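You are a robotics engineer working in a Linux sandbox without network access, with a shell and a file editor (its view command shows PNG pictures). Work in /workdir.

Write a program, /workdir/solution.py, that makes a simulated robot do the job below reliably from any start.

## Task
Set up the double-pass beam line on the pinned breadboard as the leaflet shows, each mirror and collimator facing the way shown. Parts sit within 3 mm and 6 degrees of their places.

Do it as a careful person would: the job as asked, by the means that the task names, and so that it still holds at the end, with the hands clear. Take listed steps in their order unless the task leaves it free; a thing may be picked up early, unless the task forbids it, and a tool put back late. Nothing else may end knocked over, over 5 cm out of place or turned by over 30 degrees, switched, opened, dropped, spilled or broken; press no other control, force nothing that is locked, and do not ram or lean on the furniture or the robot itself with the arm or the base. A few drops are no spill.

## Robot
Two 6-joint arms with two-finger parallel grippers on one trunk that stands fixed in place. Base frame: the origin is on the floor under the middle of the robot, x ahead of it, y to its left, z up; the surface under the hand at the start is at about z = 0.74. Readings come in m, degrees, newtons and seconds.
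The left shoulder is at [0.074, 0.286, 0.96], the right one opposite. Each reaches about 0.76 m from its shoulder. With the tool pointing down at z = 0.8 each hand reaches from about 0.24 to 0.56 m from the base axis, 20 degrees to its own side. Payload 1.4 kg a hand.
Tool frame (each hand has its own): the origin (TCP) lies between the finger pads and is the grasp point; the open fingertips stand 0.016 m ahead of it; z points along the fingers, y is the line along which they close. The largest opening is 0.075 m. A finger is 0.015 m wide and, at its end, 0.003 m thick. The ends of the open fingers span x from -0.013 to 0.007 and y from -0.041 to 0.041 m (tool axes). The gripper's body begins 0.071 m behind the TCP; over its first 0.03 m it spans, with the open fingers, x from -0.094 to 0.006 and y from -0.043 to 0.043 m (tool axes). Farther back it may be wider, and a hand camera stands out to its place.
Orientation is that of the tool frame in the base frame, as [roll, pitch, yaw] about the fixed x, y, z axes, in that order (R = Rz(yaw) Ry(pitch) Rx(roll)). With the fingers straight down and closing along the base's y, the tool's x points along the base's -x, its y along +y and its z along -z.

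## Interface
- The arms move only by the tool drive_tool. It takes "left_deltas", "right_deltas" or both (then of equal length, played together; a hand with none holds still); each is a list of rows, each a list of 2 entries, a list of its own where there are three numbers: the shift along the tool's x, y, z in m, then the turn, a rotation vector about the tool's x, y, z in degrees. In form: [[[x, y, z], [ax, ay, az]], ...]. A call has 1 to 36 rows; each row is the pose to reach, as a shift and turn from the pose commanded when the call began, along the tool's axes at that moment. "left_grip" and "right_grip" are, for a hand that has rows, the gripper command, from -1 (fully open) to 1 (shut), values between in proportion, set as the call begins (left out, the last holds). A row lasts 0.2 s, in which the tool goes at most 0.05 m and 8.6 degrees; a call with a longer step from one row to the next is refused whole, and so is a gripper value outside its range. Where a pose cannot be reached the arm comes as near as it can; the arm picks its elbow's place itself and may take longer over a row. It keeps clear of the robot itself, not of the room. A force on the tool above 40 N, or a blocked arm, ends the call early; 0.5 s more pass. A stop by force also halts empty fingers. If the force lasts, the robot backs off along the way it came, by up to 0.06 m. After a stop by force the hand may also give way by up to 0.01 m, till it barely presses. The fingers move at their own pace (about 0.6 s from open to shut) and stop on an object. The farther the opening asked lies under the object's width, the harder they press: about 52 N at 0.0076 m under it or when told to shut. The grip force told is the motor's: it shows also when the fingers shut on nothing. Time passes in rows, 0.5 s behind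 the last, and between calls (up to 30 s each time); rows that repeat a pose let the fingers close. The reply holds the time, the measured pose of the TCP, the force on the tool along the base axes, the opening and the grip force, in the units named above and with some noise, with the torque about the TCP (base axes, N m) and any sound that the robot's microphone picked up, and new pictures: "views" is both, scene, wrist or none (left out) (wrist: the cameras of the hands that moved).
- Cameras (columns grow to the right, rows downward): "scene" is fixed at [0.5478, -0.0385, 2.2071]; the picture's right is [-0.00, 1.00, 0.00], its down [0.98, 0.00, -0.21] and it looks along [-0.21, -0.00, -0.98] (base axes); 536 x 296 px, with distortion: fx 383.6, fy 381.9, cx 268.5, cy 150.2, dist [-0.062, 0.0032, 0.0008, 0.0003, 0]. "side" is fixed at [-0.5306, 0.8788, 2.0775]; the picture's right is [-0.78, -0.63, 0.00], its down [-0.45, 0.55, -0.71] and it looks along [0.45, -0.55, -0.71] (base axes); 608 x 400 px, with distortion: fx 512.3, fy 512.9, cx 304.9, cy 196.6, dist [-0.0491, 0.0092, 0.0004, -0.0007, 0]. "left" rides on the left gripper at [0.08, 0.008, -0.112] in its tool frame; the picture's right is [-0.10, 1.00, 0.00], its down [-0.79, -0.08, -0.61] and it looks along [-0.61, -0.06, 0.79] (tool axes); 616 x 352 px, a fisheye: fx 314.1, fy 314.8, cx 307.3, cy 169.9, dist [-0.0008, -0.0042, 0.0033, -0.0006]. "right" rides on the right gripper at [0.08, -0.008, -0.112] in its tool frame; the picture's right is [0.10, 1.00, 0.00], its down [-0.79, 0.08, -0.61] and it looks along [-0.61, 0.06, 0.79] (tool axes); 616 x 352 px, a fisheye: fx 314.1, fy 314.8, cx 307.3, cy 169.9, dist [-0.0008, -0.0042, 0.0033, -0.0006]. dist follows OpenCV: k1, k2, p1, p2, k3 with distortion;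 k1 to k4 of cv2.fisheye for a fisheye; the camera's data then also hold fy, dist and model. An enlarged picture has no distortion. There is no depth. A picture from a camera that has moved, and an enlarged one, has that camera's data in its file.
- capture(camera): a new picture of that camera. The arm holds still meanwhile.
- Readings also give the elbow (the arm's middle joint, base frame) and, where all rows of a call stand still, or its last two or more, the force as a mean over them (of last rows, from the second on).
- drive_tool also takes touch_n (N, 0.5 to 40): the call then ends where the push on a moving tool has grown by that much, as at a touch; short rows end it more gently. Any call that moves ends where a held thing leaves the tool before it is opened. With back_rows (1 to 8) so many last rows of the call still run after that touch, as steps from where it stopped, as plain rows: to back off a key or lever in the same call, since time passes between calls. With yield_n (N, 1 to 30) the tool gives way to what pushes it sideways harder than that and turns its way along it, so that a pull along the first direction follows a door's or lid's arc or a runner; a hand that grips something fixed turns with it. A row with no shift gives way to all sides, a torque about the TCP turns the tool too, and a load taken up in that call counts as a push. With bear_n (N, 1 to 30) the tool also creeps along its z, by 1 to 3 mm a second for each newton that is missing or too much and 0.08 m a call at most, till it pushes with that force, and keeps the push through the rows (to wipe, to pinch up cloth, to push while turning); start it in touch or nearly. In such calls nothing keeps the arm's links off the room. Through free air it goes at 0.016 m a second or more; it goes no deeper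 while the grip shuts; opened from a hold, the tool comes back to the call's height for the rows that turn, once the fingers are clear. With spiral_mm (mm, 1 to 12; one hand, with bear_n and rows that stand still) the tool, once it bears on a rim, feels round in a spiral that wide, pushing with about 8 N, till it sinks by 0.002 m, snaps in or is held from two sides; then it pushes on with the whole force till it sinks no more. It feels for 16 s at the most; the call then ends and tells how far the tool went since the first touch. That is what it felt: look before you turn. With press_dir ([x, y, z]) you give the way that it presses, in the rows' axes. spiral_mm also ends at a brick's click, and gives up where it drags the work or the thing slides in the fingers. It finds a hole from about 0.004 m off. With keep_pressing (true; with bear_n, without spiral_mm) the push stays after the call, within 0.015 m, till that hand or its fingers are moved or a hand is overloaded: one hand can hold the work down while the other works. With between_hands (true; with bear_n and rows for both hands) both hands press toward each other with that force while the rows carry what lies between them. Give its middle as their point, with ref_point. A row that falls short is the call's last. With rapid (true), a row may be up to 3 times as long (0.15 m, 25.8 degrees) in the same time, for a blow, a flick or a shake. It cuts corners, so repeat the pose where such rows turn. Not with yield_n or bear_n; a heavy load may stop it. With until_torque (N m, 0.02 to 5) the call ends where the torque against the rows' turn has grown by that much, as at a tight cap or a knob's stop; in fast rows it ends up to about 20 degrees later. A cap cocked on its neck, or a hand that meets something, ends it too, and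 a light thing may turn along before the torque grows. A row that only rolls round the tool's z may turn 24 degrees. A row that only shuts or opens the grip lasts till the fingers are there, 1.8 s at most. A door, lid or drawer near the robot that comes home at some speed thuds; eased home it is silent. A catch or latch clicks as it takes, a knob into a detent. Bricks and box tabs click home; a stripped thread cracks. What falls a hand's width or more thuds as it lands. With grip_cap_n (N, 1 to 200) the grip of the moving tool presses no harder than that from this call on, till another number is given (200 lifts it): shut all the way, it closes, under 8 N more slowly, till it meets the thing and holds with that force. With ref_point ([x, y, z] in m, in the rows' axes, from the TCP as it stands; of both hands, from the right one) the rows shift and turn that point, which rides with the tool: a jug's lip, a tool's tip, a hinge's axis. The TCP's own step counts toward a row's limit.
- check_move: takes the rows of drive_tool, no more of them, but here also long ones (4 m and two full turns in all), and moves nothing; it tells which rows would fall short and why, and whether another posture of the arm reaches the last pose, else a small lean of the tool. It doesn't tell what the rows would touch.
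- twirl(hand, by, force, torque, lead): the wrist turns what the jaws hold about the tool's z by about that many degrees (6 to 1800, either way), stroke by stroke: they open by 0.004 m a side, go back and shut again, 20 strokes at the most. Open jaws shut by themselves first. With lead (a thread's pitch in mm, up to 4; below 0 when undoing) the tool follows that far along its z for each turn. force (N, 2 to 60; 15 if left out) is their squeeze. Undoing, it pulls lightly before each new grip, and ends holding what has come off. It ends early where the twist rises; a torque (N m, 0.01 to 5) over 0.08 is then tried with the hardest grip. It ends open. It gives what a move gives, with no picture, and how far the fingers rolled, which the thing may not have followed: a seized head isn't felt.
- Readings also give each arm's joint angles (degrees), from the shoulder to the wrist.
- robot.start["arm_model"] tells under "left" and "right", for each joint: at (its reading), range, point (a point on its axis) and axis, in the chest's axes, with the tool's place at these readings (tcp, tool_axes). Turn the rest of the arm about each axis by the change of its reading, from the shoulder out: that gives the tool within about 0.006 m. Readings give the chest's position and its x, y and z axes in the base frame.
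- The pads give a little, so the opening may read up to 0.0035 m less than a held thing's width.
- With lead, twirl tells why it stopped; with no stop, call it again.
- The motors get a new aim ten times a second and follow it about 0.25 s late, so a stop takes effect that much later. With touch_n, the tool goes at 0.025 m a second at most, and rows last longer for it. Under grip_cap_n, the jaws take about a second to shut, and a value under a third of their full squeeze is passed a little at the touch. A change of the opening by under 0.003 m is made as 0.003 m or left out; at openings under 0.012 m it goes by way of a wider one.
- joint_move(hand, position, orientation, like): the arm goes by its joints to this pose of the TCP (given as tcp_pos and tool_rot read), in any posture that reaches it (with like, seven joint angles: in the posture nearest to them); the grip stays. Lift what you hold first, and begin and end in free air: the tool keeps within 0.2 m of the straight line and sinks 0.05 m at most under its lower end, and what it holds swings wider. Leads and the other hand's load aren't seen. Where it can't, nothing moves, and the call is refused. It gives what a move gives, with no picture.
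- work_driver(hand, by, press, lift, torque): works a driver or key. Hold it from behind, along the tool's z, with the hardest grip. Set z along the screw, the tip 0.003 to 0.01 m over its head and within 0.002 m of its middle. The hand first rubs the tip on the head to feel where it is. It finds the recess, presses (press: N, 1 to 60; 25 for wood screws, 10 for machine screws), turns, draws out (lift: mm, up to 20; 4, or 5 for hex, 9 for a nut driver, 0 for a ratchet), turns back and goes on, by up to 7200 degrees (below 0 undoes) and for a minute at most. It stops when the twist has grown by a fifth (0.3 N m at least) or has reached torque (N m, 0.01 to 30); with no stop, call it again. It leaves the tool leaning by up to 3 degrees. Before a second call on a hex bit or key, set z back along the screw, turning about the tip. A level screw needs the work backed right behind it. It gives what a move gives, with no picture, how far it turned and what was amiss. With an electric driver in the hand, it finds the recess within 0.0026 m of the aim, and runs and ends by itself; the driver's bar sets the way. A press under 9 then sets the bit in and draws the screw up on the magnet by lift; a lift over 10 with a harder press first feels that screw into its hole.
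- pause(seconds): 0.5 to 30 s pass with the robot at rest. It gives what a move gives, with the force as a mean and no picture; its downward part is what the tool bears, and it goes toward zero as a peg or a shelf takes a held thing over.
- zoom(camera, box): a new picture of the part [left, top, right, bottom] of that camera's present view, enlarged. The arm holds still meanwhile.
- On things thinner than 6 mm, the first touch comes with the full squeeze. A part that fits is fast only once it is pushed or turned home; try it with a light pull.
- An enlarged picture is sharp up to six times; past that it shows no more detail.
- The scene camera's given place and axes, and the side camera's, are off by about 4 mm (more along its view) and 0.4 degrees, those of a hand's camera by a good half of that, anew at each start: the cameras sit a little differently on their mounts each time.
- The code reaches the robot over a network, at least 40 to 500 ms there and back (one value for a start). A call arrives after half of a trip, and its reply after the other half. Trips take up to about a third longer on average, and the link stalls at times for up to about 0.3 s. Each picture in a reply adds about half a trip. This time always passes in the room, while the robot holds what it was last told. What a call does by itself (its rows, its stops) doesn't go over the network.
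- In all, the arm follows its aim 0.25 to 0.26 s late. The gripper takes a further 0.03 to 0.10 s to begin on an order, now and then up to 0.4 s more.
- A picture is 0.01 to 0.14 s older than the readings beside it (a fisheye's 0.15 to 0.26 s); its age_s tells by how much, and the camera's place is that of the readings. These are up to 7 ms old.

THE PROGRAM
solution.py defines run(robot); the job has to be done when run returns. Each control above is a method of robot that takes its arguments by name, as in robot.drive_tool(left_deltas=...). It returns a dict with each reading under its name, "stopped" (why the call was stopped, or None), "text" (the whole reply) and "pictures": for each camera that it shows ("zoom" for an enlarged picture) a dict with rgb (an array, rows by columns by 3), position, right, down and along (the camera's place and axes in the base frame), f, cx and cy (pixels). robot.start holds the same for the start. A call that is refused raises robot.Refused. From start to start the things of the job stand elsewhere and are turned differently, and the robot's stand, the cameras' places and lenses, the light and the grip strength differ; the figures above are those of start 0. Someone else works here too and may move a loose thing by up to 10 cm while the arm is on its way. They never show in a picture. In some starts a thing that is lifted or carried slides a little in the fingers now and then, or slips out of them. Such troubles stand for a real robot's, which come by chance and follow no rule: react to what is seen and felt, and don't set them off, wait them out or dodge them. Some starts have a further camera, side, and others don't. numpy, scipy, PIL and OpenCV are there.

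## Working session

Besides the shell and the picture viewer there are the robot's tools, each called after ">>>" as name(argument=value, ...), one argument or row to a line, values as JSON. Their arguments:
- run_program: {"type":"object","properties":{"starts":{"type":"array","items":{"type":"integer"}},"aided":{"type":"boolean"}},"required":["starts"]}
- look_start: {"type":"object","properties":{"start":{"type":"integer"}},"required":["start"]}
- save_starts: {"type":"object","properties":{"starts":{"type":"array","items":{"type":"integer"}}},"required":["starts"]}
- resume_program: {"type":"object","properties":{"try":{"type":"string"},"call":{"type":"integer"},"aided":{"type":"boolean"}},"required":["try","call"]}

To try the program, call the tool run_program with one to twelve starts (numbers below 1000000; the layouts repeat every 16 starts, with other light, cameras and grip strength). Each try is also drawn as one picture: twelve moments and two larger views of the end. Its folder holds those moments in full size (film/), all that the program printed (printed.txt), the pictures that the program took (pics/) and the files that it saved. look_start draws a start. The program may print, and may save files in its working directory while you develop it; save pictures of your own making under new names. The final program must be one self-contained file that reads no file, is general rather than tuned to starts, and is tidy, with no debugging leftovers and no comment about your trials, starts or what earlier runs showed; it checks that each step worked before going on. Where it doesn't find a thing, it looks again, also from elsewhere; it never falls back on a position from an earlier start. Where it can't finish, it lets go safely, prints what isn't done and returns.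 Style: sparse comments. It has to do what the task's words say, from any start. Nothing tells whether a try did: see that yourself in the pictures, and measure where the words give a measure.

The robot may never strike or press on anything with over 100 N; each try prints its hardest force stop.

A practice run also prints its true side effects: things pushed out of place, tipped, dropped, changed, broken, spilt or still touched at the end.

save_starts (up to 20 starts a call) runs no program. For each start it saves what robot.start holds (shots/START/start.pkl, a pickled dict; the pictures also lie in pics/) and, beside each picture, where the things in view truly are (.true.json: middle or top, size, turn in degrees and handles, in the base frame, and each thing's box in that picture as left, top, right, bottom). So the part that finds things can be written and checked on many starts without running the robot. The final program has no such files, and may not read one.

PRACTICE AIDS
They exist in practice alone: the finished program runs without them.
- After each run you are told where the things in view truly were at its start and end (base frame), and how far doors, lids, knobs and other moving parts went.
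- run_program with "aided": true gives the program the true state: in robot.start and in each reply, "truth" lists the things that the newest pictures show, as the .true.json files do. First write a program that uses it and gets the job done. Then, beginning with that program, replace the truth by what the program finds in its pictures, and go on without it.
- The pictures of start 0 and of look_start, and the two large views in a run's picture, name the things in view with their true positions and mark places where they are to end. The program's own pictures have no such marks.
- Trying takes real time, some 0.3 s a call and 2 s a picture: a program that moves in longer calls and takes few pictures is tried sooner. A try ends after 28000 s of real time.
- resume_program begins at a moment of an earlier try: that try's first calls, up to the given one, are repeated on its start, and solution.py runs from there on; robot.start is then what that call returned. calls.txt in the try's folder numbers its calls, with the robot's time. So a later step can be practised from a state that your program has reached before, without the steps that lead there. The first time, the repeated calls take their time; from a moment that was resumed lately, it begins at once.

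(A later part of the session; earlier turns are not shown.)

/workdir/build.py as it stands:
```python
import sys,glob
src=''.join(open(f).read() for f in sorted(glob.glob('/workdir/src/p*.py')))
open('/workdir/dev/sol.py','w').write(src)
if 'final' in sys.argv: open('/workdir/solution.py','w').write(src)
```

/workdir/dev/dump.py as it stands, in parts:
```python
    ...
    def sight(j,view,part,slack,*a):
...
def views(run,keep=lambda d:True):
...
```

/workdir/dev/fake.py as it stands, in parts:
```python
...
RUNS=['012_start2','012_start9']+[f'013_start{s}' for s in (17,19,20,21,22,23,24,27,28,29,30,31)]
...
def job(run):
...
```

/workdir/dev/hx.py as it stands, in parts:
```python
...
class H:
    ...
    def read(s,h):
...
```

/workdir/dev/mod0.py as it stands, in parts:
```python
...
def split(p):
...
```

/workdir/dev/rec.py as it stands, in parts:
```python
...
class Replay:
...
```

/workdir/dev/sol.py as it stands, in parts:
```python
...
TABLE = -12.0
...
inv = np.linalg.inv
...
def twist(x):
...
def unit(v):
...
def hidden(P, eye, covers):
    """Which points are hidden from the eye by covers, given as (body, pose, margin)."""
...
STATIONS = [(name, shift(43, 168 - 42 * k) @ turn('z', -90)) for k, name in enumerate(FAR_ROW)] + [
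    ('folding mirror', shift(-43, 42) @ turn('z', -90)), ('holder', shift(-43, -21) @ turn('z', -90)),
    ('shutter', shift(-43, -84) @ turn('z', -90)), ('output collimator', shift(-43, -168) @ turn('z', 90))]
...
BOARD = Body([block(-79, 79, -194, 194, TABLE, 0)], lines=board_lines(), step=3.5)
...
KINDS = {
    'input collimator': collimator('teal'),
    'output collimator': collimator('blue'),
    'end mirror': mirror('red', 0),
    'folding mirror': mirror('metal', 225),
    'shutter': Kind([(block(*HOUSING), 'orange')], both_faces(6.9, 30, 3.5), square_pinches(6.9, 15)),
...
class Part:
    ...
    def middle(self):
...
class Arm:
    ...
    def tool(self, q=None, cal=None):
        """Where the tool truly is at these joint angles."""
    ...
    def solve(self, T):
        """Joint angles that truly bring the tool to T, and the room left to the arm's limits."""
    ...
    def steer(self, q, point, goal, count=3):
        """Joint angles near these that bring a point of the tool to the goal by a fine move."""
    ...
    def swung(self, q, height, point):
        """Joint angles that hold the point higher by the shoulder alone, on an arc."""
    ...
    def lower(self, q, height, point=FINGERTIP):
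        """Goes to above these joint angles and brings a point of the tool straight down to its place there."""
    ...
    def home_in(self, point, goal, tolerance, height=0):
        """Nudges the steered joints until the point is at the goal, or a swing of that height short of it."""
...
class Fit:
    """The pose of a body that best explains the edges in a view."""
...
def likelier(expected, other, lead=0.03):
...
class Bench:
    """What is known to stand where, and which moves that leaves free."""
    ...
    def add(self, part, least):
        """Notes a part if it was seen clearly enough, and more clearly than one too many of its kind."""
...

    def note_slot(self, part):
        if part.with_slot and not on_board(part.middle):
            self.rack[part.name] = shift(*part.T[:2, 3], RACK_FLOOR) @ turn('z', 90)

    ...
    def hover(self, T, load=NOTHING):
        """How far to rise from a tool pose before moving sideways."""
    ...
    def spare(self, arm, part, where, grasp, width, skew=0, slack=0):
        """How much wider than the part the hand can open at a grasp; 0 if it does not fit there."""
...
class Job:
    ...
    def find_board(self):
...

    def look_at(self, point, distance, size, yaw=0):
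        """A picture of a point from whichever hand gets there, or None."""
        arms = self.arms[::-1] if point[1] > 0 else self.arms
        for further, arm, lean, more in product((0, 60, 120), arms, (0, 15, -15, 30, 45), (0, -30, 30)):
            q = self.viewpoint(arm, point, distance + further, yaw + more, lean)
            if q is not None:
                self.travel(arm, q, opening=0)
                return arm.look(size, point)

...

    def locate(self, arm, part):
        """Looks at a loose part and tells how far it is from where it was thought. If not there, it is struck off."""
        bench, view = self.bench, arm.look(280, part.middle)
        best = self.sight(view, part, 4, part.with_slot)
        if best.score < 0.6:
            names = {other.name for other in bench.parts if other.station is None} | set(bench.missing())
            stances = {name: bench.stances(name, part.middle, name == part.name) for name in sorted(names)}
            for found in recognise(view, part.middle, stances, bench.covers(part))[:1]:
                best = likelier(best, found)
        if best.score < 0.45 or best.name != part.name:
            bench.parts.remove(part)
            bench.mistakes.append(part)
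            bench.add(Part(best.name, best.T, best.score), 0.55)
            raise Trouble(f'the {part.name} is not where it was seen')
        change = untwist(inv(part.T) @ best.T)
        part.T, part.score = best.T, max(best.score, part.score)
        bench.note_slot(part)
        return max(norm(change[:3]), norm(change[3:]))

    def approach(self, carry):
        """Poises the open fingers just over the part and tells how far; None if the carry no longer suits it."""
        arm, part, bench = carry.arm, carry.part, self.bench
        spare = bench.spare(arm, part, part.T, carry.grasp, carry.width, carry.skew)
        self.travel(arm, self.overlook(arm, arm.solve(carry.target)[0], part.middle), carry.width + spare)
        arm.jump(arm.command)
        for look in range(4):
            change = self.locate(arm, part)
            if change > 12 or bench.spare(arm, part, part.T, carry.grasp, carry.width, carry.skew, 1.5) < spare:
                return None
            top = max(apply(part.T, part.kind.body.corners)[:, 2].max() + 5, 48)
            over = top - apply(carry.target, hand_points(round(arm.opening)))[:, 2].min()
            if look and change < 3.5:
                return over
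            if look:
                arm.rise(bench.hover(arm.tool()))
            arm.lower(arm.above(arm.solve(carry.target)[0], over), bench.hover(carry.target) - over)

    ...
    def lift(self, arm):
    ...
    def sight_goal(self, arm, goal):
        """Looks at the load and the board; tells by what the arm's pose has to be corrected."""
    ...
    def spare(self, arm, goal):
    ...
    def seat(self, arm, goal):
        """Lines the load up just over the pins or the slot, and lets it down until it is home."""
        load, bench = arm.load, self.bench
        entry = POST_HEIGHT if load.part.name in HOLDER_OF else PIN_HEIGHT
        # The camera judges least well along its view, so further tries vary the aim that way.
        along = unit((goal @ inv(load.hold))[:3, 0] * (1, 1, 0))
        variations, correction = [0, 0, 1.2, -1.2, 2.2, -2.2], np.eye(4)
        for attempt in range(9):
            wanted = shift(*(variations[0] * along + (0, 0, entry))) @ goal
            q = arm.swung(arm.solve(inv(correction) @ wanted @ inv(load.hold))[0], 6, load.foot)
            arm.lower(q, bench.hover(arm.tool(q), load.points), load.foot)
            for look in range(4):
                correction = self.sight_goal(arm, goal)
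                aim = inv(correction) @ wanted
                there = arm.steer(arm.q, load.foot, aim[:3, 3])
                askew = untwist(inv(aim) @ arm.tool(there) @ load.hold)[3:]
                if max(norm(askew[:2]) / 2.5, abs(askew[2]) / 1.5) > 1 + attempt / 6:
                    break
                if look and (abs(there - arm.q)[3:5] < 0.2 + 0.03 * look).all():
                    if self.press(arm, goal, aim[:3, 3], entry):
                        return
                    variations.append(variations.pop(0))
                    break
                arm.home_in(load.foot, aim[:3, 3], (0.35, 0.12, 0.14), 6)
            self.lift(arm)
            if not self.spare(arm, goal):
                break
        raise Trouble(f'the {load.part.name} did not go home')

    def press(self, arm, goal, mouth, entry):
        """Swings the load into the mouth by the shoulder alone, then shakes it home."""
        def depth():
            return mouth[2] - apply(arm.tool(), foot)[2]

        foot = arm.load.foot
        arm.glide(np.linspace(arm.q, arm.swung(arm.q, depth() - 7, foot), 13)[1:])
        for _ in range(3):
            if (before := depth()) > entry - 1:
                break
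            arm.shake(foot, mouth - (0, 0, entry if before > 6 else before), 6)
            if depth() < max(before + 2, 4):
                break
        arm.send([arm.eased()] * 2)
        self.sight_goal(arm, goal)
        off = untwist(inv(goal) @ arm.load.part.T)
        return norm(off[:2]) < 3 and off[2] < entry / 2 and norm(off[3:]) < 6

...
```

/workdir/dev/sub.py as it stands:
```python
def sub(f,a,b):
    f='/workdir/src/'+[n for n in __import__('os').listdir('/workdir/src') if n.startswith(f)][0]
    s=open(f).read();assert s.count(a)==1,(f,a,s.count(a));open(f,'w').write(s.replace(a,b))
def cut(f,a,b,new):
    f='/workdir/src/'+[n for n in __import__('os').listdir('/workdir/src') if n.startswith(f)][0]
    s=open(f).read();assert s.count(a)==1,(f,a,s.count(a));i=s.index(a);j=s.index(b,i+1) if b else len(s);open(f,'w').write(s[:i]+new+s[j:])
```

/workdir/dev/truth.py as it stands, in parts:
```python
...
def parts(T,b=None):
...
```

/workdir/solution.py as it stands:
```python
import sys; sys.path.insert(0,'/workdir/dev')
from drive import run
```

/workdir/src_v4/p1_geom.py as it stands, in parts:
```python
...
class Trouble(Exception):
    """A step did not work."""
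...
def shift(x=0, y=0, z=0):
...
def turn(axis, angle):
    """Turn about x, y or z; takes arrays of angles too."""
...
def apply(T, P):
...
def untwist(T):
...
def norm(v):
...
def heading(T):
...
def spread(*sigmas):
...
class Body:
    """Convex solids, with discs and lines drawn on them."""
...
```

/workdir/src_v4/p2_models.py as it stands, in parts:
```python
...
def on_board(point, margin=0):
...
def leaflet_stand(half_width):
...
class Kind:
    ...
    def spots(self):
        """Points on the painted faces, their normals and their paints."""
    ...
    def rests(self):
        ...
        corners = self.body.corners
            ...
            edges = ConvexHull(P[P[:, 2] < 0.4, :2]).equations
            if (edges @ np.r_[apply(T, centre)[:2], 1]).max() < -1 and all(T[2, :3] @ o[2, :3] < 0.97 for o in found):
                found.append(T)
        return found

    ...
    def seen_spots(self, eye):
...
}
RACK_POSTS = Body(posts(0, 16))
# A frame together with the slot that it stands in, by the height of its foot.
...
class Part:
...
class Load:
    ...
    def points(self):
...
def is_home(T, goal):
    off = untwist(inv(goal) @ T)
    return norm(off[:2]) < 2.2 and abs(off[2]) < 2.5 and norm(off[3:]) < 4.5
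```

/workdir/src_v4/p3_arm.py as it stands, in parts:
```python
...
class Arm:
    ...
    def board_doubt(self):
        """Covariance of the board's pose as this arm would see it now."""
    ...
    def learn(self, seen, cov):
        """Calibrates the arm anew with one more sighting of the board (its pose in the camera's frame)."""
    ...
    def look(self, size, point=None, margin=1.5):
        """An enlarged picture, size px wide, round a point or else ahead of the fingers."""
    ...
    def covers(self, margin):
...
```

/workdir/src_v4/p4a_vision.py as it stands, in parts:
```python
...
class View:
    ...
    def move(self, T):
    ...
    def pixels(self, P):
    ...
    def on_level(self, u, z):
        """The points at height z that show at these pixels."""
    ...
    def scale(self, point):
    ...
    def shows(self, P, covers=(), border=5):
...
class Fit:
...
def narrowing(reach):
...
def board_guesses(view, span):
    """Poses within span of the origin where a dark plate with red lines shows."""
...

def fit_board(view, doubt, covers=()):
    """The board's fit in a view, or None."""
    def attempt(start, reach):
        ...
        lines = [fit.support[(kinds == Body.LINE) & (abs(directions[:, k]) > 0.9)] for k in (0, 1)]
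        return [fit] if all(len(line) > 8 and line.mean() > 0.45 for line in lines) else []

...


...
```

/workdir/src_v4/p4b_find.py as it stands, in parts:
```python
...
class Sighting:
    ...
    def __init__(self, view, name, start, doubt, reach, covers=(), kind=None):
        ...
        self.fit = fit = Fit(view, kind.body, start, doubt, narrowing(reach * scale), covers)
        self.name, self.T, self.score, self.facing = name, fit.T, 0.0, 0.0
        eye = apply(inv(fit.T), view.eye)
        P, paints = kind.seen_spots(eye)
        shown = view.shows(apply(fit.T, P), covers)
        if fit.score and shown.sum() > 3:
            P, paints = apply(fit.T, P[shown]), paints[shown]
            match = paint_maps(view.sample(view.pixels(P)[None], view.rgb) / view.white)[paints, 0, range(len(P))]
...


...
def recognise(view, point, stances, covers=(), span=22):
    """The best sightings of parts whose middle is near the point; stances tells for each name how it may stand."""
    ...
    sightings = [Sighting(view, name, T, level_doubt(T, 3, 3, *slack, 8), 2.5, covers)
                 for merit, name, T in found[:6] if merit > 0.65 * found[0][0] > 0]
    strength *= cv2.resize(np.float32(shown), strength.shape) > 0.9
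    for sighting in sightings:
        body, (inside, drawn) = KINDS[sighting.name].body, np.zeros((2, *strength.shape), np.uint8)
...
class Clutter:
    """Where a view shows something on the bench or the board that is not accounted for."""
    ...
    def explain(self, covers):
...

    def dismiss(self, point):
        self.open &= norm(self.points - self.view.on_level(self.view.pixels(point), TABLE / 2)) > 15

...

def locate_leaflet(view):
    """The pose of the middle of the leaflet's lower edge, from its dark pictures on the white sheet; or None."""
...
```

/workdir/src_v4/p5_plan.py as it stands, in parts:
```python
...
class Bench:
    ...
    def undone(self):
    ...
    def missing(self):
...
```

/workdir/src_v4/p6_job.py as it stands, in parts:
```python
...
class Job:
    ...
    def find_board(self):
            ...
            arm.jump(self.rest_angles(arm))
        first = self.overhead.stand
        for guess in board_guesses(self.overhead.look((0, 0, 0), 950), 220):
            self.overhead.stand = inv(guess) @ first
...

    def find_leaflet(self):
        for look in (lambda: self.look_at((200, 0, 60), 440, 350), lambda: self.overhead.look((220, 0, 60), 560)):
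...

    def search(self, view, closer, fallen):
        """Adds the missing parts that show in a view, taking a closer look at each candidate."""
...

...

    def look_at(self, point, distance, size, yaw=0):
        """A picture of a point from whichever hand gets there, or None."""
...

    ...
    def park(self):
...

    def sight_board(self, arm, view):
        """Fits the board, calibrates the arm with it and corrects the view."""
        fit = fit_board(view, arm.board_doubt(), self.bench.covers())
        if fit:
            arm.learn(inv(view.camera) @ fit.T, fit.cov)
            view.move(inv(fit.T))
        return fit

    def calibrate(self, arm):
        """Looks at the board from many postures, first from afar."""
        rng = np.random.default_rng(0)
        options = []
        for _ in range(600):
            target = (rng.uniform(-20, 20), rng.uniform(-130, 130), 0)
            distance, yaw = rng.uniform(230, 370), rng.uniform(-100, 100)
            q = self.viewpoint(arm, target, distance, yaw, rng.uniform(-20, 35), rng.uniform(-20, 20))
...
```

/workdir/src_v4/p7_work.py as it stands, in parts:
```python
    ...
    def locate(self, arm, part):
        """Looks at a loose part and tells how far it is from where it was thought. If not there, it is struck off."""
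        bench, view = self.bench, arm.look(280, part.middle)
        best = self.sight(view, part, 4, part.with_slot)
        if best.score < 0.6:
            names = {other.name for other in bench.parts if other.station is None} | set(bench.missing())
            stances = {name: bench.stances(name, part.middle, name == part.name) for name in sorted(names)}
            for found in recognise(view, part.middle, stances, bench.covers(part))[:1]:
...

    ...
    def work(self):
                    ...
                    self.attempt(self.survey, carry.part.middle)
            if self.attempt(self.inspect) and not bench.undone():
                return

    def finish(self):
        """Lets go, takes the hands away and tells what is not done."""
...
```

```bash
cd /workdir/dev && cat > e6.py <<'E'
from sub import *
# rests: no upside-down ones
sub('p2','''            if (edges @ np.r_[apply(T, centre)[:2], 1]).max() < -1 and all(T[2, :3] @ o[2, :3] < 0.97 for o in found):
                found.append(T)''','''            stable = (edges @ np.r_[apply(T, centre)[:2], 1]).max() < -1 and T[2, 2] > -0.8
            if stable and all(T[2, :3] @ other[2, :3] < 0.97 for other in found):
                found.append(T)''')
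sub('p2','''    return norm(off[:2]) < 2.2 and abs(off[2]) < 2.5 and norm(off[3:]) < 4.5''','''    return norm(off[:2]) < 3.2 and -4 < off[2] < 2.5 and norm(off[3:]) < 4.5''')
sub('p2','''RACK_POSTS = Body''','''

@cache
def filled_board(stations):
    solids = [apply(T, hull.points) for name, T in (STATIONS[k] for k in stations) for hull in KINDS[name].body.hulls]
    return Body(solids + [BOARD.corners], lines=BOARD.lines, step=BOARD.step)


RACK_POSTS = Body''')
# board
sub('p4a','def fit_board(view, doubt, covers=()):','def fit_board(view, doubt, covers=(), clarity=0.45):')
sub('p4a','line.mean() > 0.45 for','line.mean() > clarity for')
cut('p6','        first = self.overhead.stand\n','    def find_leaflet','''        first, doubt = self.overhead.stand, spread(15, 15, 7, 0.4, 0.4, 3)
        guesses = board_guesses(self.overhead.look((0, 0, 0), 950), 220)
        for clarity, width, guess in product((0.4, 0.2, 0), (320, 280, 400), guesses):
            self.overhead.stand = inv(guess) @ first
            fit = fit_board(self.overhead.look((0, 0, 0), width), doubt, clarity=clarity)
            if fit and fit.score > 0.45:
                self.overhead.stand = inv(fit.T) @ self.overhead.stand
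                board = inv(self.overhead.stand)
                for arm in self.arms:
                    arm.stand = inv(shift(*board[:2, 3], 752) @ turn('z', heading(board)))
                return
        raise Trouble('the breadboard was not found')

''')
# sightings
sub('p4b','''        self.name, self.T, self.score, self.facing = name, fit.T, 0.0, 0.0
        eye = apply(inv(fit.T), view.eye)
        P, paints = kind.seen_spots(eye)
        shown = view.shows(apply(fit.T, P), covers)
''','''        self.name, self.T, self.score, self.facing = name, fit.T, 0.0, 0.0
        eye = apply(inv(fit.T), view.eye)
        P, paints = kind.seen_spots(eye)
        shown = view.shows(apply(fit.T, P), covers)
        self.hidden = shown.sum() < max(0.25 * len(P), 4)
''')
sub('p4b','''                 for merit, name, T in found[:6] if merit > 0.65 * found[0][0] > 0]
''','''                 for merit, name, T in found[:6] if merit > 0.65 * found[0][0] > 0]
    sightings = [s for s in sightings if norm(apply(s.T, KINDS[s.name].body.centre) - point) < 3 * span]
''')
cut('p4b','    def dismiss(self, point):','def locate_leaflet','''    def spots(self, least):
        """Yields the middles of what is left, the plainest first."""
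        while True:
            density = cv2.GaussianBlur(self.busy, (0, 0), 4.5, borderType=cv2.BORDER_CONSTANT)
            density *= (density >= cv2.dilate(density, np.ones((5, 5)))) & self.open
            if density.max() < least:
                return
            point = self.points[np.unravel_index(density.argmax(), density.shape)]
            self.open &= norm(self.points - point) > 15
            yield self.view.on_level(self.view.pixels(point), TABLE + 15)


''')
cut('p6','    def search(self, view','    def look_at','''    def clutter(self, view):
        return Clutter(view, self.bench.covers() + [(*self.bench.leaflet, 0)])

    def identify(self, view, point, names, tipped):
        """Notes the part that stands at a point, if it is one of these."""
        stances = {name: self.bench.stances(name, point, tipped) for name in names}
        found = recognise(view, point, stances, self.bench.covers())[:1]
        return any(s.explained > 0.3 and self.bench.add(Part(s.name, s.T, s.score), 0.44) for s in found)

    def survey(self, near=(0, 0, 0)):
        """Looks for all parts whose place is not known: from above, then with the hands' cameras."""
        def nearest_first(points):
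            return sorted(points, key=lambda point: norm(np.subtract(point, near)))

        bench, tiles = self.bench, nearest_first(product((-130, 130), (-240, 20, 280), [0]))
        self.park()
        for tile in tiles:
            clutter = self.clutter(self.overhead.look(tile, 460))
            for point in clutter.spots(0.25):
                names = bench.missing() + [part.name for part in bench.parts if part.score < 0.58]
                if names and not on_board(point) and self.identify(self.overhead.look(point, 190), point, names, False):
                    clutter.explain(bench.covers())
        self.verify([part for part in bench.parts if part.score < 0.52])
        if not bench.missing():
            return
        self.park()
        odd = []
        for tile in tiles:
            odd += [point for point in self.clutter(self.overhead.look(tile, 460)).spots(0.12)
                    if all(norm(point - other) > 40 for other in odd)]
        sweep = nearest_first(product((-180, -60, 60, 170), range(-290, 351, 128), [0]))
        for spot, distance, yaw in [(spot, 250, yaw) for yaw in (0, 40) for spot in nearest_first(odd)] + [
                (spot, 330, -15) for spot in sweep]:
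            if bench.missing() and (view := self.look_at(spot, distance, 280, yaw)):
                clutter = self.clutter(view)
                for point in clutter.spots(0.12):
                    if bench.missing() and self.identify(view, point, bench.missing(), True):
                        clutter.explain(bench.covers())

    def verify(self, parts):
        """Looks at loose parts from close by; those that are not there are struck off."""
        for part in parts:
            if part in self.bench.parts and self.look_at(part.middle, 220, 280):
                with suppress(Trouble):
                    self.locate(self.active, part)

''')
cut('p6','    def sight_board(self, arm, view):','    def calibrate','''    def sight_board(self, arm, view):
        """Corrects a view by the board's lines, which calibrate the arm too, or else by the parts on the board."""
        bench, doubt = self.bench, arm.board_doubt()
        seated = [part for part in bench.parts if part.station is not None]
        if fit := fit_board(view, doubt, bench.covers()):
            arm.learn(inv(view.camera) @ fit.T, fit.cov)
        elif seated:
            body = filled_board(tuple(part.station for part in seated))
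            fit = Fit(view, body, np.eye(4), doubt, narrowing(3 * view.scale(view.on_level(view.middle, 0))),
                      bench.covers(*seated))
        if fit and fit.score > 0.45:
            view.move(inv(fit.T))
        return fit

''')
sub('p7','''        best = self.sight(view, part, 4, part.with_slot)
        if best.score < 0.6:''','''        best = self.sight(view, part, 4, part.with_slot)
        if best.hidden and best.score < 0.6:
            return 0
        if best.score < 0.6:''')
sub('p7','''            if self.attempt(self.inspect) and not bench.undone():
                return
''','''            if self.attempt(self.inspect) and not bench.undone():
                return
            self.attempt(self.verify, [part for part in bench.parts if part.station is None])
''')
E
python3 e6.py && python3 ../build.py && cat > t34.py <<'E'
from fake import *
import sys,sol
X=[];f=sol.recognise
def g(*a):
    o=f(*a);X.append(o[:1]);return o
sol.recognise=g
for run in RUNS[int(sys.argv[1])::2]:
    j,P=job(run);t=time.time();L=locate_leaflet(j.overhead.look((220,-20,60),560));j.bench.leaflet=(leaflet_stand(215),L);j.look_at=lambda *a:None;X.clear();j.survey();E=[]
    for s in j.bench.parts:
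        p=min((p for p in P if p.name==s.name),key=lambda p:norm(p.T[:3,3]-s.T[:3,3]));d=untwist(inv(p.T)@s.T);E.append((norm(d[:2]),abs((d[5]+90)%180-90 if p.kind.twofold else d[5])))
    good=[x[0] for x in X if x and any(p.T is x[0].T for p in j.bench.parts)];bad=[x[0] for x in X if x and x[0] not in good]
    odd=[]
    for tile in product((-130, 130), (-240, 20, 280), [0]):
        odd+=[p for p in j.clutter(j.overhead.look(tile,460)).spots(.12) if all(norm(p-o)>40 for o in odd)]
    print(run[9:],j.bench.missing(),np.max(E,0),'min score %.2f expl %.2f'%(min(s.score for s in good),min(s.explained for s in good)),'bad',[(round(float(s.score),2),round(float(s.explained),2)) for s in bad if s.score>.3],'odd',[tuple(o[:2].round().astype(int).tolist()) for o in odd],flush=True)
E
export OMP_NUM_THREADS=1 OPENBLAS_NUM_THREADS=1; (python3 t34.py 0 > o1.txt 2>&1 & python3 t34.py 1 > o2.txt 2>&1 & wait); cat o1.txt o2.txt
```

```text
2 [] [1.8 1.5] min score 0.47 expl 0.40 bad [] odd [(-72, -243), (-75, -326), (8, -234), (47, -237), (23, -341), (-242, 165), (-161, -246), (-191, -17), (-221, -189), (-206, -103), (-179, -94), (-155, -204), (-185, -142), (-197, 22), (-185, -329), (-39, 153), (-39, 102), (151, -5), (154, 19), (130, -169), (65, -282), (-111, 284), (-188, 159), (-141, 197), (86, 22), (86, -44), (-96, 126), (17, 379), (80, 376), (175, 180), (169, 126), (121, 269), (-45, 328), (139, -88)]
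17 [] [2.53 4.97] min score 0.49 expl 0.47 bad [(0.38, 0.46), (0.3, 0.6), (0.3, 0.6)] odd [(-57, -234), (47, -234), (-39, 158), (-75, -323), (-39, 108), (175, -17), (169, -59), (166, -112), (-179, -91), (-170, -261), (97, -56), (-134, 28), (65, -308), (-224, -145), (-140, -64), (-215, -201), (14, 384), (193, 209), (187, 147), (184, 84), (-149, 105), (-105, 117)]
20 [] [3.19 1.16] min score 0.54 expl 0.50 bad [(0.3, 0.64), (0.3, 0.64)] odd [(61, -244), (-49, -235), (22, -235), (-186, -62), (-183, -184), (-136, 53), (-37, 101), (-124, -89), (-177, -294), (-17, -291), (-150, 137), (-207, -291), (-73, -309), (-94, 247), (-37, 152), (-124, 312), (93, -155), (93, -30), (93, -92), (129, -273), (25, 380), (93, 45), (61, 324), (-11, 339), (93, 161), (99, 383)]
22 [] [1.52 1.39] min score 0.56 expl 0.50 bad [] odd [(-58, -233), (49, -233), (17, -230), (-76, -322), (-227, -194), (171, -58), (-209, -99), (-120, -67), (64, -310), (2, -334), (168, 246), (-40, 159), (171, 97), (-209, -16), (-40, 109), (103, 177), (-135, 254), (-52, 272), (-189, 159), (-144, 26), (-105, 118), (52, 254), (-150, 141), (11, 385), (171, 43)]
24 [] [1.88 1.22] min score 0.62 expl 0.42 bad [(0.38, 0.46)] odd [(-72, -246), (-75, -326), (53, -240), (8, -237), (6, -338), (-211, 96), (-39, 152), (190, -44), (196, -91), (-143, -8), (205, -169), (-39, 102), (208, -190), (-140, 129), (-185, 262), (95, -133), (-214, 1), (-107, 203), (-182, -139), (86, -41), (181, 24), (-185, -91), (11, 378), (163, 158), (-45, 334), (56, 244), (71, 319)]
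28 [] [2.79 1.92] min score 0.49 expl 0.42 bad [(0.41, 0.55), (0.33, 0.56), (0.36, 0.57), (0.31, 0.61), (0.31, 0.61)] odd [(53, -237), (-54, -234), (-21, -234), (65, -279), (-143, -139), (-74, -314), (-15, -288), (-9, -332), (-107, -228), (-223, -195), (-235, 129), (-181, -198), (-39, 156), (-36, 102), (-134, 60), (92, 10), (92, -154), (-113, 185), (-208, 194), (-158, 313), (21, 381), (-6, 319), (166, 224), (-48, 257), (92, 102), (89, 167), (24, 263), (149, 102), (95, 384)]
30 [] [1.43 2.22] min score 0.53 expl 0.39 bad [(0.37, 0.52)] odd [(-60, -235), (15, -232), (51, -235), (-39, 104), (-74, -327), (-167, 116), (-131, -185), (65, -310), (-235, -104), (104, -104), (104, -69), (-131, 152), (-173, -214), (-158, -21), (59, -167), (-232, 9), (-107, -12), (80, -164), (-39, 152), (101, 101), (-229, 205), (-190, 229), (-134, 297), (15, 384), (83, 381), (173, 146), (181, 50), (178, 83), (184, 24), (187, -18), (193, -80), (196, -110), (146, -223), (164, 229), (3, -339)]
9 [] [1.5 0.7] min score 0.55 expl 0.37 bad [(0.33, 0.38)] odd [(-63, -235), (50, -238), (-39, 156), (181, -20), (187, -184), (-75, -327), (-39, 105), (-168, -211), (98, -312), (-117, -2), (-194, -62), (-188, -143), (-194, -202), (-176, -318), (-162, -134), (-150, -283), (86, -35), (86, 24), (-93, 90), (-206, -244), (8, 385), (178, 126), (181, 87), (-179, 161), (-78, 257), (178, 275), (83, 385), (-239, 245), (-200, 278), (-126, 334), (-182, 358)]
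19 [] [2.9  0.74] min score 0.52 expl 0.47 bad [] odd [(63, -245), (-56, -236), (66, -313), (-5, -236), (-139, -230), (-195, -40), (-142, -159), (-198, -283), (-38, 100), (-130, -87), (93, 37), (93, 85), (-166, -304), (-181, 100), (-11, -310), (-71, -295), (-121, 281), (-38, 150), (-62, 266), (51, 237), (51, 296), (99, 382), (21, 379), (96, -55), (93, -162), (122, -90), (93, 159), (122, 186)]
21 [] [1.98 4.23] min score 0.55 expl 0.52 bad [(0.37, 0.49), (0.34, 0.67), (0.34, 0.67), (0.33, 0.47), (0.33, 0.47)] odd [(-54, -233), (29, -233), (-75, -322), (119, -42), (131, 50), (101, -170), (65, -307), (-238, -173), (-214, -167), (-167, -87), (-140, -257), (-137, -78), (0, -331), (-39, 166), (140, 106), (-214, 106), (-39, 109), (-137, 65), (-188, -25), (68, 264), (12, 264), (166, 264), (15, 386), (71, 383), (-179, 282), (-92, 285), (27, 323), (-164, 377)]
23 [] [1.55 1.41] min score 0.55 expl 0.46 bad [] odd [(-63, -235), (47, -235), (23, -232), (-75, -321), (-40, 107), (171, 18), (177, -29), (103, -226), (-179, -107), (-156, -187), (-224, -267), (100, -181), (64, -303), (-236, -306), (-159, -32), (136, -187), (139, 265), (142, 244), (-40, 155), (-72, 357), (-52, 318), (-203, 128), (-90, 232), (-1, 271), (79, 318), (-147, 351), (11, 384), (76, 378), (-245, 292), (154, 149), (157, 131), (183, -74), (5, -336)]
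27 [] [1.52 0.85] min score 0.58 expl 0.41 bad [(0.32, 0.55)] odd [(-67, -331), (-73, -254), (26, -337), (5, -239), (46, -242), (-189, -212), (-150, -31), (168, -194), (61, -286), (-114, 35), (168, -245), (-218, 71), (-192, -141), (177, -25), (174, -84), (-40, 151), (97, 79), (-174, 195), (-129, 184), (-40, 100), (-186, 249), (-111, 267), (-135, 97), (-19, 234), (-183, 320), (14, 377), (180, 85), (183, 133), (37, 303), (14, 258), (79, 374)]
29 ['holder'] [1.6  2.38] min score 0.48 expl 0.53 bad [(0.4, 0.48), (0.4, 0.48)] odd [(-54, -233), (47, -233), (23, -230), (181, -49), (-75, -322), (-143, -61), (169, -206), (172, -177), (166, -242), (-158, -129), (65, -310), (-167, -281), (118, -108), (136, 23), (98, 37), (2, -334), (-39, 162), (193, 103), (190, 67), (187, 23), (-233, 142), (184, -4), (-39, 109), (-152, 8), (95, 145), (-134, 115), (-188, 148), (86, 266), (-206, 246), (11, 385), (-66, 317), (-128, 359)]
31 [] [2.   0.62] min score 0.51 expl 0.38 bad [(0.48, 0.6), (0.48, 0.6)] odd [(56, -239), (-58, -236), (14, -233), (-159, -143), (65, -322), (-165, -254), (-129, 113), (-189, 9), (-168, -63), (-177, -36), (-13, -337), (-72, -325), (-189, 158), (-40, 152), (133, -149), (-37, 101), (-114, 176), (95, -120), (-189, 357), (92, 32), (-186, 217), (92, -42), (172, -72), (92, -179), (47, 375), (17, 384), (196, 113), (187, 53), (92, 101), (89, 170), (178, -27), (92, 384), (217, 199), (166, -123)]
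```

```bash
cd /workdir/dev && grep -c 'def identify' sol.py && cat > t35.py <<'E'
"""density of a real part's spot against the leftover spots"""
from fake import *
import sys
def dens(c):
    d=cv2.GaussianBlur(c.busy,(0,0),4.5,borderType=cv2.BORDER_CONSTANT);return d*(d>=cv2.dilate(d,np.ones((5,5))))*c.open
for run in RUNS[int(sys.argv[1])::2]:
    j,P=job(run);L=locate_leaflet(j.overhead.look((220,-20,60),560));j.bench.leaflet=(leaflet_stand(215),L);j.look_at=lambda *a:None;j.survey()
    V=[j.overhead.look(t,460) for t in product((-130,130),(-240,20,280),[0])];odd=[]
    for v in V:
        c=j.clutter(v);d=dens(c);odd+=[(d[tuple(i)],c.points[tuple(i)]) for i in np.argwhere(d>.12)]
    K=[]
    for d,p in sorted(odd,key=lambda o:-o[0]):
        if all(norm(p-q)>40 for _,q in K): K.append((d,p))
    real=[]
    for p in list(j.bench.parts):
        if 'frame' in p.name: continue
        j.bench.parts.remove(p);best=0
        for v in V:
            if v.shows(p.middle[None],border=20)[0]:
                c=j.clutter(v);d=dens(c);best=max(best,d[norm((c.points-p.middle)[...,:2])<25].max())
        real.append(best);j.bench.parts.append(p)
    print(run[9:],'real',np.sort(real)[[0,1,6]],'odd',[(round(float(d),2),*p[:2].astype(int).tolist()) for d,p in K[:6]],flush=True)
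E
export OMP_NUM_THREADS=1 OPENBLAS_NUM_THREADS=1; (python3 t35.py 0 > o1.txt 2>&1 & python3 t35.py 1 > o2.txt 2>&1 & wait); cat o1.txt o2.txt
```

```text
1
2 real [0.7  0.75 0.82] odd [(0.5, -70, -244), (0.48, 20, 383), (0.42, 83, 380), (0.4, -73, -328), (0.35, 50, -238), (0.31, 179, 182)]
17 real [0.75 0.76 0.82] odd [(0.51, -55, -238), (0.46, 17, 386), (0.43, 50, -238), (0.36, -37, 158), (0.33, 197, 209), (0.31, 191, 146)]
20 real [0.74 0.8  0.85] odd [(0.58, 62, -250), (0.5, -52, -238), (0.47, 20, -238), (0.44, 98, 386), (0.39, 23, 383), (0.34, -97, 248)]
22 real [0.78 0.8  0.84] odd [(0.53, -55, -238), (0.47, 14, 386), (0.43, 53, -238), (0.41, 173, 242), (0.36, -37, 158), (0.33, -73, -328)]
24 real [0.74 0.78 0.86] odd [(0.49, -70, -247), (0.48, 14, 383), (0.39, -70, -331), (0.38, 56, -241), (0.35, 11, -238), (0.29, 11, -340)]
28 real [0.75 0.75 0.8 ] odd [(0.56, 53, -241), (0.53, -55, -238), (0.45, 20, 383), (0.43, 65, -283), (0.43, 95, 386), (0.37, -145, -142)]
30 real [0.71 0.73 0.82] odd [(0.51, 17, 386), (0.49, -58, -238), (0.4, 17, -235), (0.4, 86, 383), (0.31, -37, 152), (0.3, 167, 230)]
9 real [0.77 0.78 0.83] odd [(0.5, -61, -238), (0.47, 11, 386), (0.42, 53, -241), (0.35, 86, 386), (0.35, 182, 125), (0.34, -37, 155)]
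19 real [0.75 0.8  0.84] odd [(0.54, 62, -247), (0.47, -58, -238), (0.45, 98, 386), (0.44, 65, -313), (0.42, 20, 383), (0.4, -7, -238)]
21 real [0.76 0.78 0.82] odd [(0.59, -52, -238), (0.49, 32, -238), (0.44, 17, 386), (0.4, -37, 164), (0.38, 77, 383), (0.34, -73, -328)]
23 real [0.77 0.77 0.84] odd [(0.51, -61, -238), (0.48, 14, 386), (0.42, 50, -238), (0.4, 80, 380), (0.38, 143, 269), (0.37, 149, 221)]
27 real [0.77 0.82 0.85] odd [(0.61, -64, -331), (0.54, -70, -253), (0.48, 14, 383), (0.4, 29, -337), (0.4, 83, 380), (0.35, 185, 89)]
29 real [0.73 0.78 0.84] odd [(0.81, -205, 245), (0.57, -52, -238), (0.47, 50, -238), (0.45, 14, 386), (0.38, -37, 161), (0.38, 197, 101)]
31 real [0.74 0.76 0.83] odd [(0.46, 56, -241), (0.45, -58, -238), (0.42, 56, 380), (0.42, 14, -235), (0.31, -160, -145), (0.31, 65, -325)]
```

```bash
cd /workdir/dev && cat > e7.py <<'E'
from sub import *
cut('p6','''        odd = []
''','    def verify','''        odd, clutters = [], [self.clutter(self.overhead.look(tile, 460)) for tile in tiles]
        for least, clutter in product((0.65, 0.45, 0.33), clutters):
            odd += [point for point in clutter.spots(least) if all(norm(point - other) > 35 for other in odd)]
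        sweep = nearest_first(product((-180, -60, 60, 170), range(-290, 351, 128), [0]))
        for spots, distance, yaw in ((odd[:3], 250, 0), (odd, 230, 40), (sweep, 330, -15)):
            for spot in spots:
                if bench.missing() and (view := self.look_at(spot, distance, 280, yaw)):
                    self.search(view)

    def search(self, view):
        """Notes the missing parts that stand or lie anywhere in a hand's view."""
        clutter = self.clutter(view)
        for point in clutter.spots(0.25):
            if self.bench.missing() and self.identify(view, point, self.bench.missing(), True):
                clutter.explain(self.bench.covers())

''')
cut('p7','''        along = unit((goal @ inv(load.hold))''','    def press','''        along = unit((goal @ inv(load.hold))[:3, 0] * (1, 1, 0))
        variations, error, correction = [0, 0, 1.2, -1.2, 2.2, -2.2], 0.5 * along, np.eye(4)
        for attempt in range(9):
            wanted = shift(*(error + variations[0] * along + (0, 0, entry))) @ goal
            q = arm.swung(arm.solve(inv(correction) @ wanted @ inv(load.hold))[0], 6, load.foot)
            arm.lower(q, bench.hover(arm.tool(q), load.points), load.foot)
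            for look in range(4):
                correction = self.sight_goal(arm, goal)
                aim = inv(correction) @ wanted
                there = arm.steer(arm.q, load.foot, aim[:3, 3])
                askew = untwist(inv(aim) @ arm.tool(there) @ load.hold)[3:]
                if max(norm(askew[:2]) / 2.5, abs(askew[2]) / 1.5) > 1 + attempt / 6:
                    break
                if look and (abs(there - arm.q)[3:5] < 0.2 + 0.03 * look).all():
                    if self.press(arm, goal, aim[:3, 3], entry):
                        return
                    variations.append(variations.pop(0))
                    # Resting on top, the load shows by its height how far off it is seen along the view.
                    excess = load.part.T[2, 3] - goal[2, 3] - entry
                    if abs(excess) < 2:
                        ray = unit((arm.tool() @ arm.eye)[:3, 3] - apply(arm.tool(), load.foot))
                        error = 0.3 * along + ray * np.clip(0.8 * excess / max(ray[2], 0.2), -2.5, 2.5)
                    break
                arm.home_in(load.foot, aim[:3, 3], (0.35, 0.12, 0.14), 6)
            self.lift(arm)
            if not self.spare(arm, goal):
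                break
        raise Trouble(f'the {load.part.name} did not go home')

''')
sub('p7','return norm(off[:2]) < 3 and off[2] < entry / 2','return norm(off[:2]) < (5 if off[2] < 2 else 3) and off[2] < entry / 2')
E
python3 e7.py && python3 ../build.py && cat > t36.py <<'E'
"""search() in recorded wrist views: the part unknown (must be found), and known (nothing may be found)"""
from dump import *
import sol
class J(Job):
    def __init__(s): s.bench=Bench([])
for run in sys.argv[1:]:
    D=None;D=views(run,lambda d:d['what']=='loose');last=None;res=[];t=time.time()
    L=np.array([float(x) for x in re.search(r'leaflet \[(.*?)\]',open(f'../runs/{run}/log.txt').read())[1].split()]) if (re:=__import__('re')) else 0
    for d in D:
        if d['name']==last: continue
        last=d['name'];j=J();b=j.bench;b.leaflet=(leaflet_stand(215),twist(L))
        for n,T,k in d['others']: p=Part(n,T);p.station=k;b.parts.append(p);b.note_slot(p)
        if len(b.missing())!=1: continue
        n0=len(b.parts);j.search(d['view']);new=b.parts[n0:]
        if not new or norm((new[0].T-d['T'])[:3,3])>7 or new[0].rest: res.append((d['n'],last,[(p.T[:3,3]-d['T'][:3,3]).round().tolist()+[p.rest,round(float(p.score),2)] for p in new]))
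        del b.parts[n0:];b.parts.append(Part(last,d['T']));b.note_slot(b.parts[-1])
        for pt in j.clutter(d['view']).spots(.25):
            S=recognise(d['view'],pt,{n:b.stances(n,pt,True) for n in('holder','splitter','folding mirror','red frame','iris')},b.covers())
            if S and S[0].score>.4 and S[0].explained>.25: res.append(('FALSE',d['n'],S[0].name,S[0].T[:3,3].round().tolist(),round(float(S[0].T[2,2]),1),round(float(S[0].score),2),round(float(S[0].explained),2)))
    print(run,round(time.time()-t),res,flush=True)
E
export OMP_NUM_THREADS=1 OPENBLAS_NUM_THREADS=1; (python3 t36.py 024_start50 024_start57 > o1.txt 2>&1 & python3 t36.py 024_start53 > o2.txt 2>&1 & wait); cat o1.txt o2.txt
```

```text
024_start50 71 [('FALSE', 127, 'holder', [104.0, 106.0, 2.0], -0.2, 0.63, 0.46), ('FALSE', 127, 'iris', [73.0, 106.0, 15.0], -0.2, 0.56, 0.45), ('FALSE', 317, 'splitter', [76.0, -41.0, -0.0], 0.0, 0.41, 0.39), (349, 'holder', []), (420, 'modulator', []), ('FALSE', 565, 'splitter', [100.0, 194.0, -0.0], -0.0, 0.44, 0.67), (588, 'folding mirror', []), (619, 'red frame', [[11.0, 0.0, -5.0, 0, 0.9]]), (648, 'blue frame', []), (673, 'yellow frame', [[34.0, 1.0, -6.0, 0, 0.47]]), ('FALSE', 673, 'splitter', [-13.0, -261.0, 16.0], -0.3, 0.66, 0.43), (700, 'green frame', [[46.0, 1.0, -6.0, 0, 0.55]]), ('FALSE', 700, 'holder', [17.0, -314.0, -12.0], 1.0, 0.4, 0.79), ('FALSE', 757, 'iris', [134.0, 165.0, 1.0], -0.2, 0.42, 0.7)]
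024_start57 116 [('FALSE', 126, 'splitter', [122.0, 75.0, -0.0], -0.0, 0.45, 0.58), ('FALSE', 126, 'holder', [79.0, 336.0, 1.0], -0.2, 0.43, 0.71), ('FALSE', 126, 'folding mirror', [-84.0, 131.0, 16.0], -0.0, 0.46, 0.74), ('FALSE', 126, 'holder', [15.0, 38.0, 15.0], -0.2, 0.5, 0.39), ('FALSE', 126, 'iris', [10.0, -112.0, 16.0], -0.2, 0.67, 0.43), ('FALSE', 126, 'folding mirror', [-84.0, 132.0, 16.0], -0.0, 0.43, 0.73), ('FALSE', 171, 'iris', [-199.0, 64.0, 2.0], -0.2, 0.41, 0.48), ('FALSE', 197, 'splitter', [107.0, 72.0, 0.0], -0.0, 0.49, 0.68), ('FALSE', 197, 'holder', [-105.0, 156.0, 17.0], -0.1, 0.44, 0.45), ('FALSE', 230, 'holder', [-88.0, -157.0, 15.0], -0.2, 0.48, 0.57), (258, 'holder', []), ('FALSE', 285, 'holder', [-79.0, 155.0, 2.0], -0.2, 0.42, 0.43), ('FALSE', 285, 'holder', [-98.0, 166.0, 16.0], -0.3, 0.51, 0.46), ('FALSE', 395, 'folding mirror', [-17.0, 430.0, 16.0], -0.4, 0.45, 0.62), ('FALSE', 395, 'folding mirror', [-79.0, 200.0, 30.0], -0.6, 0.41, 0.36), ('FALSE', 542, 'splitter', [10.0, 402.0, 16.0], -0.3, 0.67, 0.36), ('FALSE', 542, 'holder', [-104.0, 178.0, 16.0], -0.3, 0.47, 0.5), (594, 'red frame', [[-17.0, -0.0, 7.0, 3, 0.59]]), (619, 'blue frame', []), ('FALSE', 619, 'folding mirror', [209.0, -267.0, -12.0], 1.0, 0.49, 0.6), (648, 'yellow frame', [[40.0, -1.0, -6.0, 0, 0.59]]), ('FALSE', 648, 'holder', [12.0, -311.0, -12.0], 1.0, 0.42, 0.72), ('FALSE', 648, 'holder', [13.0, -266.0, -12.0], 1.0, 0.42, 0.74), ('FALSE', 648, 'folding mirror', [210.0, -268.0, -12.0], 1.0, 0.49, 0.59), (673, 'green frame', []), ('FALSE', 673, 'holder', [20.0, -269.0, -13.0], 1.0, 0.42, 0.63), ('FALSE', 673, 'holder', [19.0, -313.0, -12.0], 1.0, 0.47, 0.84)]
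024_start53 91 [('FALSE', 131, 'splitter', [65.0, -35.0, 2.0], -0.1, 0.51, 0.44), ('FALSE', 131, 'iris', [101.0, 34.0, 2.0], -0.2, 0.48, 0.33), ('FALSE', 131, 'iris', [91.0, 108.0, 2.0], -0.2, 0.49, 0.43), ('FALSE', 160, 'holder', [76.0, 23.0, 2.0], -0.2, 0.45, 0.46), ('FALSE', 160, 'splitter', [73.0, 58.0, -0.0], -0.0, 0.43, 0.48), ('FALSE', 191, 'holder', [31.0, -139.0, 14.0], -0.2, 0.5, 0.53), ('FALSE', 191, 'holder', [-79.0, -147.0, 1.0], -0.2, 0.43, 0.49), ('FALSE', 191, 'splitter', [103.0, 133.0, 1.0], -0.0, 0.42, 0.54), ('FALSE', 229, 'iris', [92.0, 151.0, 1.0], -0.2, 0.43, 0.43), ('FALSE', 229, 'red frame', [46.0, 305.0, -9.0], -0.0, 0.42, 0.37), (661, 'shutter', []), (802, 'red frame', [[10.0, -1.0, 8.0, 3, 0.51]]), (828, 'blue frame', [[6.0, 0.0, -5.0, 0, 0.68]]), (857, 'yellow frame', [[-17.0, 1.0, -6.0, 0, 0.55]]), ('FALSE', 857, 'folding mirror', [-14.0, -262.0, 16.0], -0.4, 0.48, 0.42), (884, 'green frame', [[7.0, 0.0, -5.0, 0, 0.67]]), ('FALSE', 884, 'holder', [19.0, -316.0, -12.0], 1.0, 0.44, 0.81), ('FALSE', 884, 'folding mirror', [104.0, -192.0, -2.0], 0.2, 0.41, 0.66), ('FALSE', 884, 'splitter', [-17.0, -322.0, 16.0], -0.3, 0.47, 0.43)]
```

```bash
cd /workdir/dev && cat > e8.py <<'E'
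from sub import *
cut('p6','    def clutter(self, view):','    def look_at','''    def clutters(self):
        """Yields what shows from above and is not accounted for, a piece of the bench at a time."""
        self.park()
        for tile in product((-130, 130), (-240, 20, 280), [0]):
            yield Clutter(self.overhead.look(tile, 460), self.bench.covers() + [(*self.bench.leaflet, 0)])

    def identify(self, view, point, names, tipped):
        """Notes and returns the part at a point, if it is one of these."""
        stances = {name: self.bench.stances(name, point, tipped) for name in names}
        for found in recognise(view, point, stances, self.bench.covers())[:1]:
            part = Part(found.name, found.T, found.score)
            if found.explained > 0.3 and self.bench.add(part, 0.5 if part.rest else 0.44):
                return part

    def survey(self, *suspected):
        """Looks for all parts whose place is not known: from above, then with the hands' cameras."""
        bench = self.bench
        for clutter in self.clutters():
            for point in clutter.spots(0.25):
                names = bench.missing() + [part.name for part in bench.parts if part.score < 0.58]
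                if names and not on_board(point) and self.identify(self.overhead.look(point, 190), point, names, False):
                    clutter.explain(bench.covers())
        for part in [part for part in bench.parts if part.score < 0.52 and part.station is None]:
            self.attempt(self.verify, part)
        if bench.missing():
            self.search([np.r_[point[:2], TABLE + 15] for point in suspected])

    def search(self, spots):
        """Takes close looks at these spots and at all that are not accounted for, the plainest first."""
        bench, clutters = self.bench, list(self.clutters())
        for least, yaw in ((0.65, 10), (0.65, -50), (0.42, 50), (0.27, -10)):
            for clutter in clutters:
                plain = list(clutter.spots(least))
                spots = [spot for spot in spots if all(norm(spot - other) > 30 for other in plain)]
                spots = plain + spots if least > 0.5 else spots + plain
            for spot in spots:
                if bench.missing() and (view := self.look_at(spot, 230, 280, yaw)):
                    if part := self.identify(view, spot, bench.missing(), True):
                        self.attempt(self.verify, part)

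    def verify(self, part):
        """Looks at a loose part from other sides; it is struck off unless a look agrees with the one before."""
        for yaw in (-30, 30, 0):
            view = self.look_at(part.middle, 220, 280, yaw)
            if view and (change := self.locate(view, part)) is not None and change < 6:
                return
        self.bench.strike_off(part)

''')
sub('p5','''    def note_slot(self, part):''','''    def strike_off(self, part):
        self.parts.remove(part)
        self.mistakes.append(part)

    def note_slot(self, part):''')
cut('p7','    def locate(self, arm, part):','    def approach','''    def locate(self, view, part):
        """Tells how far a loose part is from where it was thought, None if it is hidden. If gone, it is struck off."""
        bench, best = self.bench, self.sight(view, part, 4, part.with_slot)
        if best.score < 0.6:
            if best.hidden:
                return None
            names = {other.name for other in bench.parts if other.station is None} | set(bench.missing())
            stances = {name: bench.stances(name, part.middle, name == part.name and part.rest) for name in sorted(names)}
            for found in recognise(view, part.middle, stances, bench.covers(part))[:1]:
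                best = likelier(best, found)
        if best.score < 0.43 or best.name != part.name:
            bench.strike_off(part)
            bench.add(Part(best.name, best.T, best.score), 0.55)
            raise Trouble(f'the {part.name} is not where it was seen')
        change = untwist(inv(part.T) @ best.T)
        part.T, part.score = best.T, max(best.score, part.score)
        bench.note_slot(part)
        return max(norm(change[:3]), norm(change[3:]))

''')
sub('p7','change = self.locate(arm, part)\n','change = self.locate(arm.look(280, part.middle), part) or 0\n')
sub('p7','''            self.attempt(self.verify, [part for part in bench.parts if part.station is None])
''','''            for part in list(bench.parts):
                if part in bench.parts and part.station is None:
                    self.attempt(self.verify, part)
''')
sub('p6','''        for part in [part for part in bench.parts if part.score < 0.52 and part.station is None]:
            self.attempt(self.verify, part)
''','''        self.verify_all(0.52)
''')
sub('p7','''            for part in list(bench.parts):
                if part in bench.parts and part.station is None:
                    self.attempt(self.verify, part)
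''','''            self.verify_all(np.inf)
''')
sub('p6','''    def look_at(self''','''    def verify_all(self, score):
        for part in list(self.bench.parts):
            if part in self.bench.parts and part.station is None and part.score < score:
                self.attempt(self.verify, part)

    def look_at(self''')
E
python3 e8.py && python3 ../build.py && cat > t37.py <<'E'
"""the board seen through its seated parts: offsets of seated parts before and after"""
from dump import *
import sol
for run in sys.argv[1:]:
    D=None;D=views(run,lambda d:d['what']=='seated');seen=set();A=[];t=0;nb=0
    for d in D:
        v=d['view']
        if d['n'] in seen: continue
        seen.add(d['n']);st=[(n,T,k) for n,T,k in d['others'] if k is not None];loose=[(KINDS[n].body,T,1.5) for n,T,k in d['others'] if k is None]
        if not st: continue
        goal=min((G for n,T in STATIONS if n==d['name'] for G in(T,T@turn('z',180))),key=lambda G:norm(untwist(inv(G)@d['T'])))
        t0=time.time();f=Fit(v,filled_board(tuple(k for *_,k in st)),np.eye(4),spread(1,1,1,.3,.3,.3),narrowing(3*v.scale(v.on_level(v.middle,0))),loose+[(KINDS[d['name']].body,d['T'],1.5)]);t+=time.time()-t0
        A.append((f.score,f.count,norm((d['T']-goal)[:2,3]),norm((inv(f.T)@d['T']-goal)[:2,3]),(inv(f.T)@d['T']-goal)[2,3]))
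    A=np.array(A);print(run,len(A),'t %.2f'%(t/len(A)),'score',np.percentile(A[:,0],(0,10,50)),'count',np.percentile(A[:,1],(0,50)),'before',np.percentile(A[:,2],(50,90,100)),'after',np.percentile(A[:,3],(50,90,100)),'z',np.percentile(A[:,4],(0,50,100)))
E
export OMP_NUM_THREADS=1 OPENBLAS_NUM_THREADS=1; (python3 t37.py 024_start50 024_start57 > o1.txt 2>&1 & python3 t37.py 024_start53 024_start54 > o2.txt 2>&1 & wait); cat o1.txt o2.txt; python3 - <<'E'
from drive import *
r=Replay('024_start48');j=Job(r);j.find_board();print(r.n,untwist(j.arms[0].stand))
E
```

```text
024_start50 48 t 0.12 score [0.58 0.6  0.65] count [ 265. 1048.] before [1.19 2.5  2.93] after [0.94 1.9  2.64] z [-1.33  0.67  1.9 ]
024_start57 23 t 0.14 score [0.39 0.57 0.63] count [263. 891.] before [0.9  1.5  2.04] after [0.93 1.71 2.5 ] z [-0.46  0.63  3.09]
024_start53 22 t 0.12 score [0.16 0.58 0.65] count [281. 901.] before [1.03 1.81 2.25] after [0.99 1.67 2.77] z [-1.67  0.31  3.96]
024_start54 29 t 0.10 score [0.51 0.6  0.62] count [379. 980.] before [0.81 1.48 2.19] after [0.95 1.37 2.04] z [-1.19  0.19  1.47]
4 [-455.56   62.52 -752.      0.      0.     -0.24]
```

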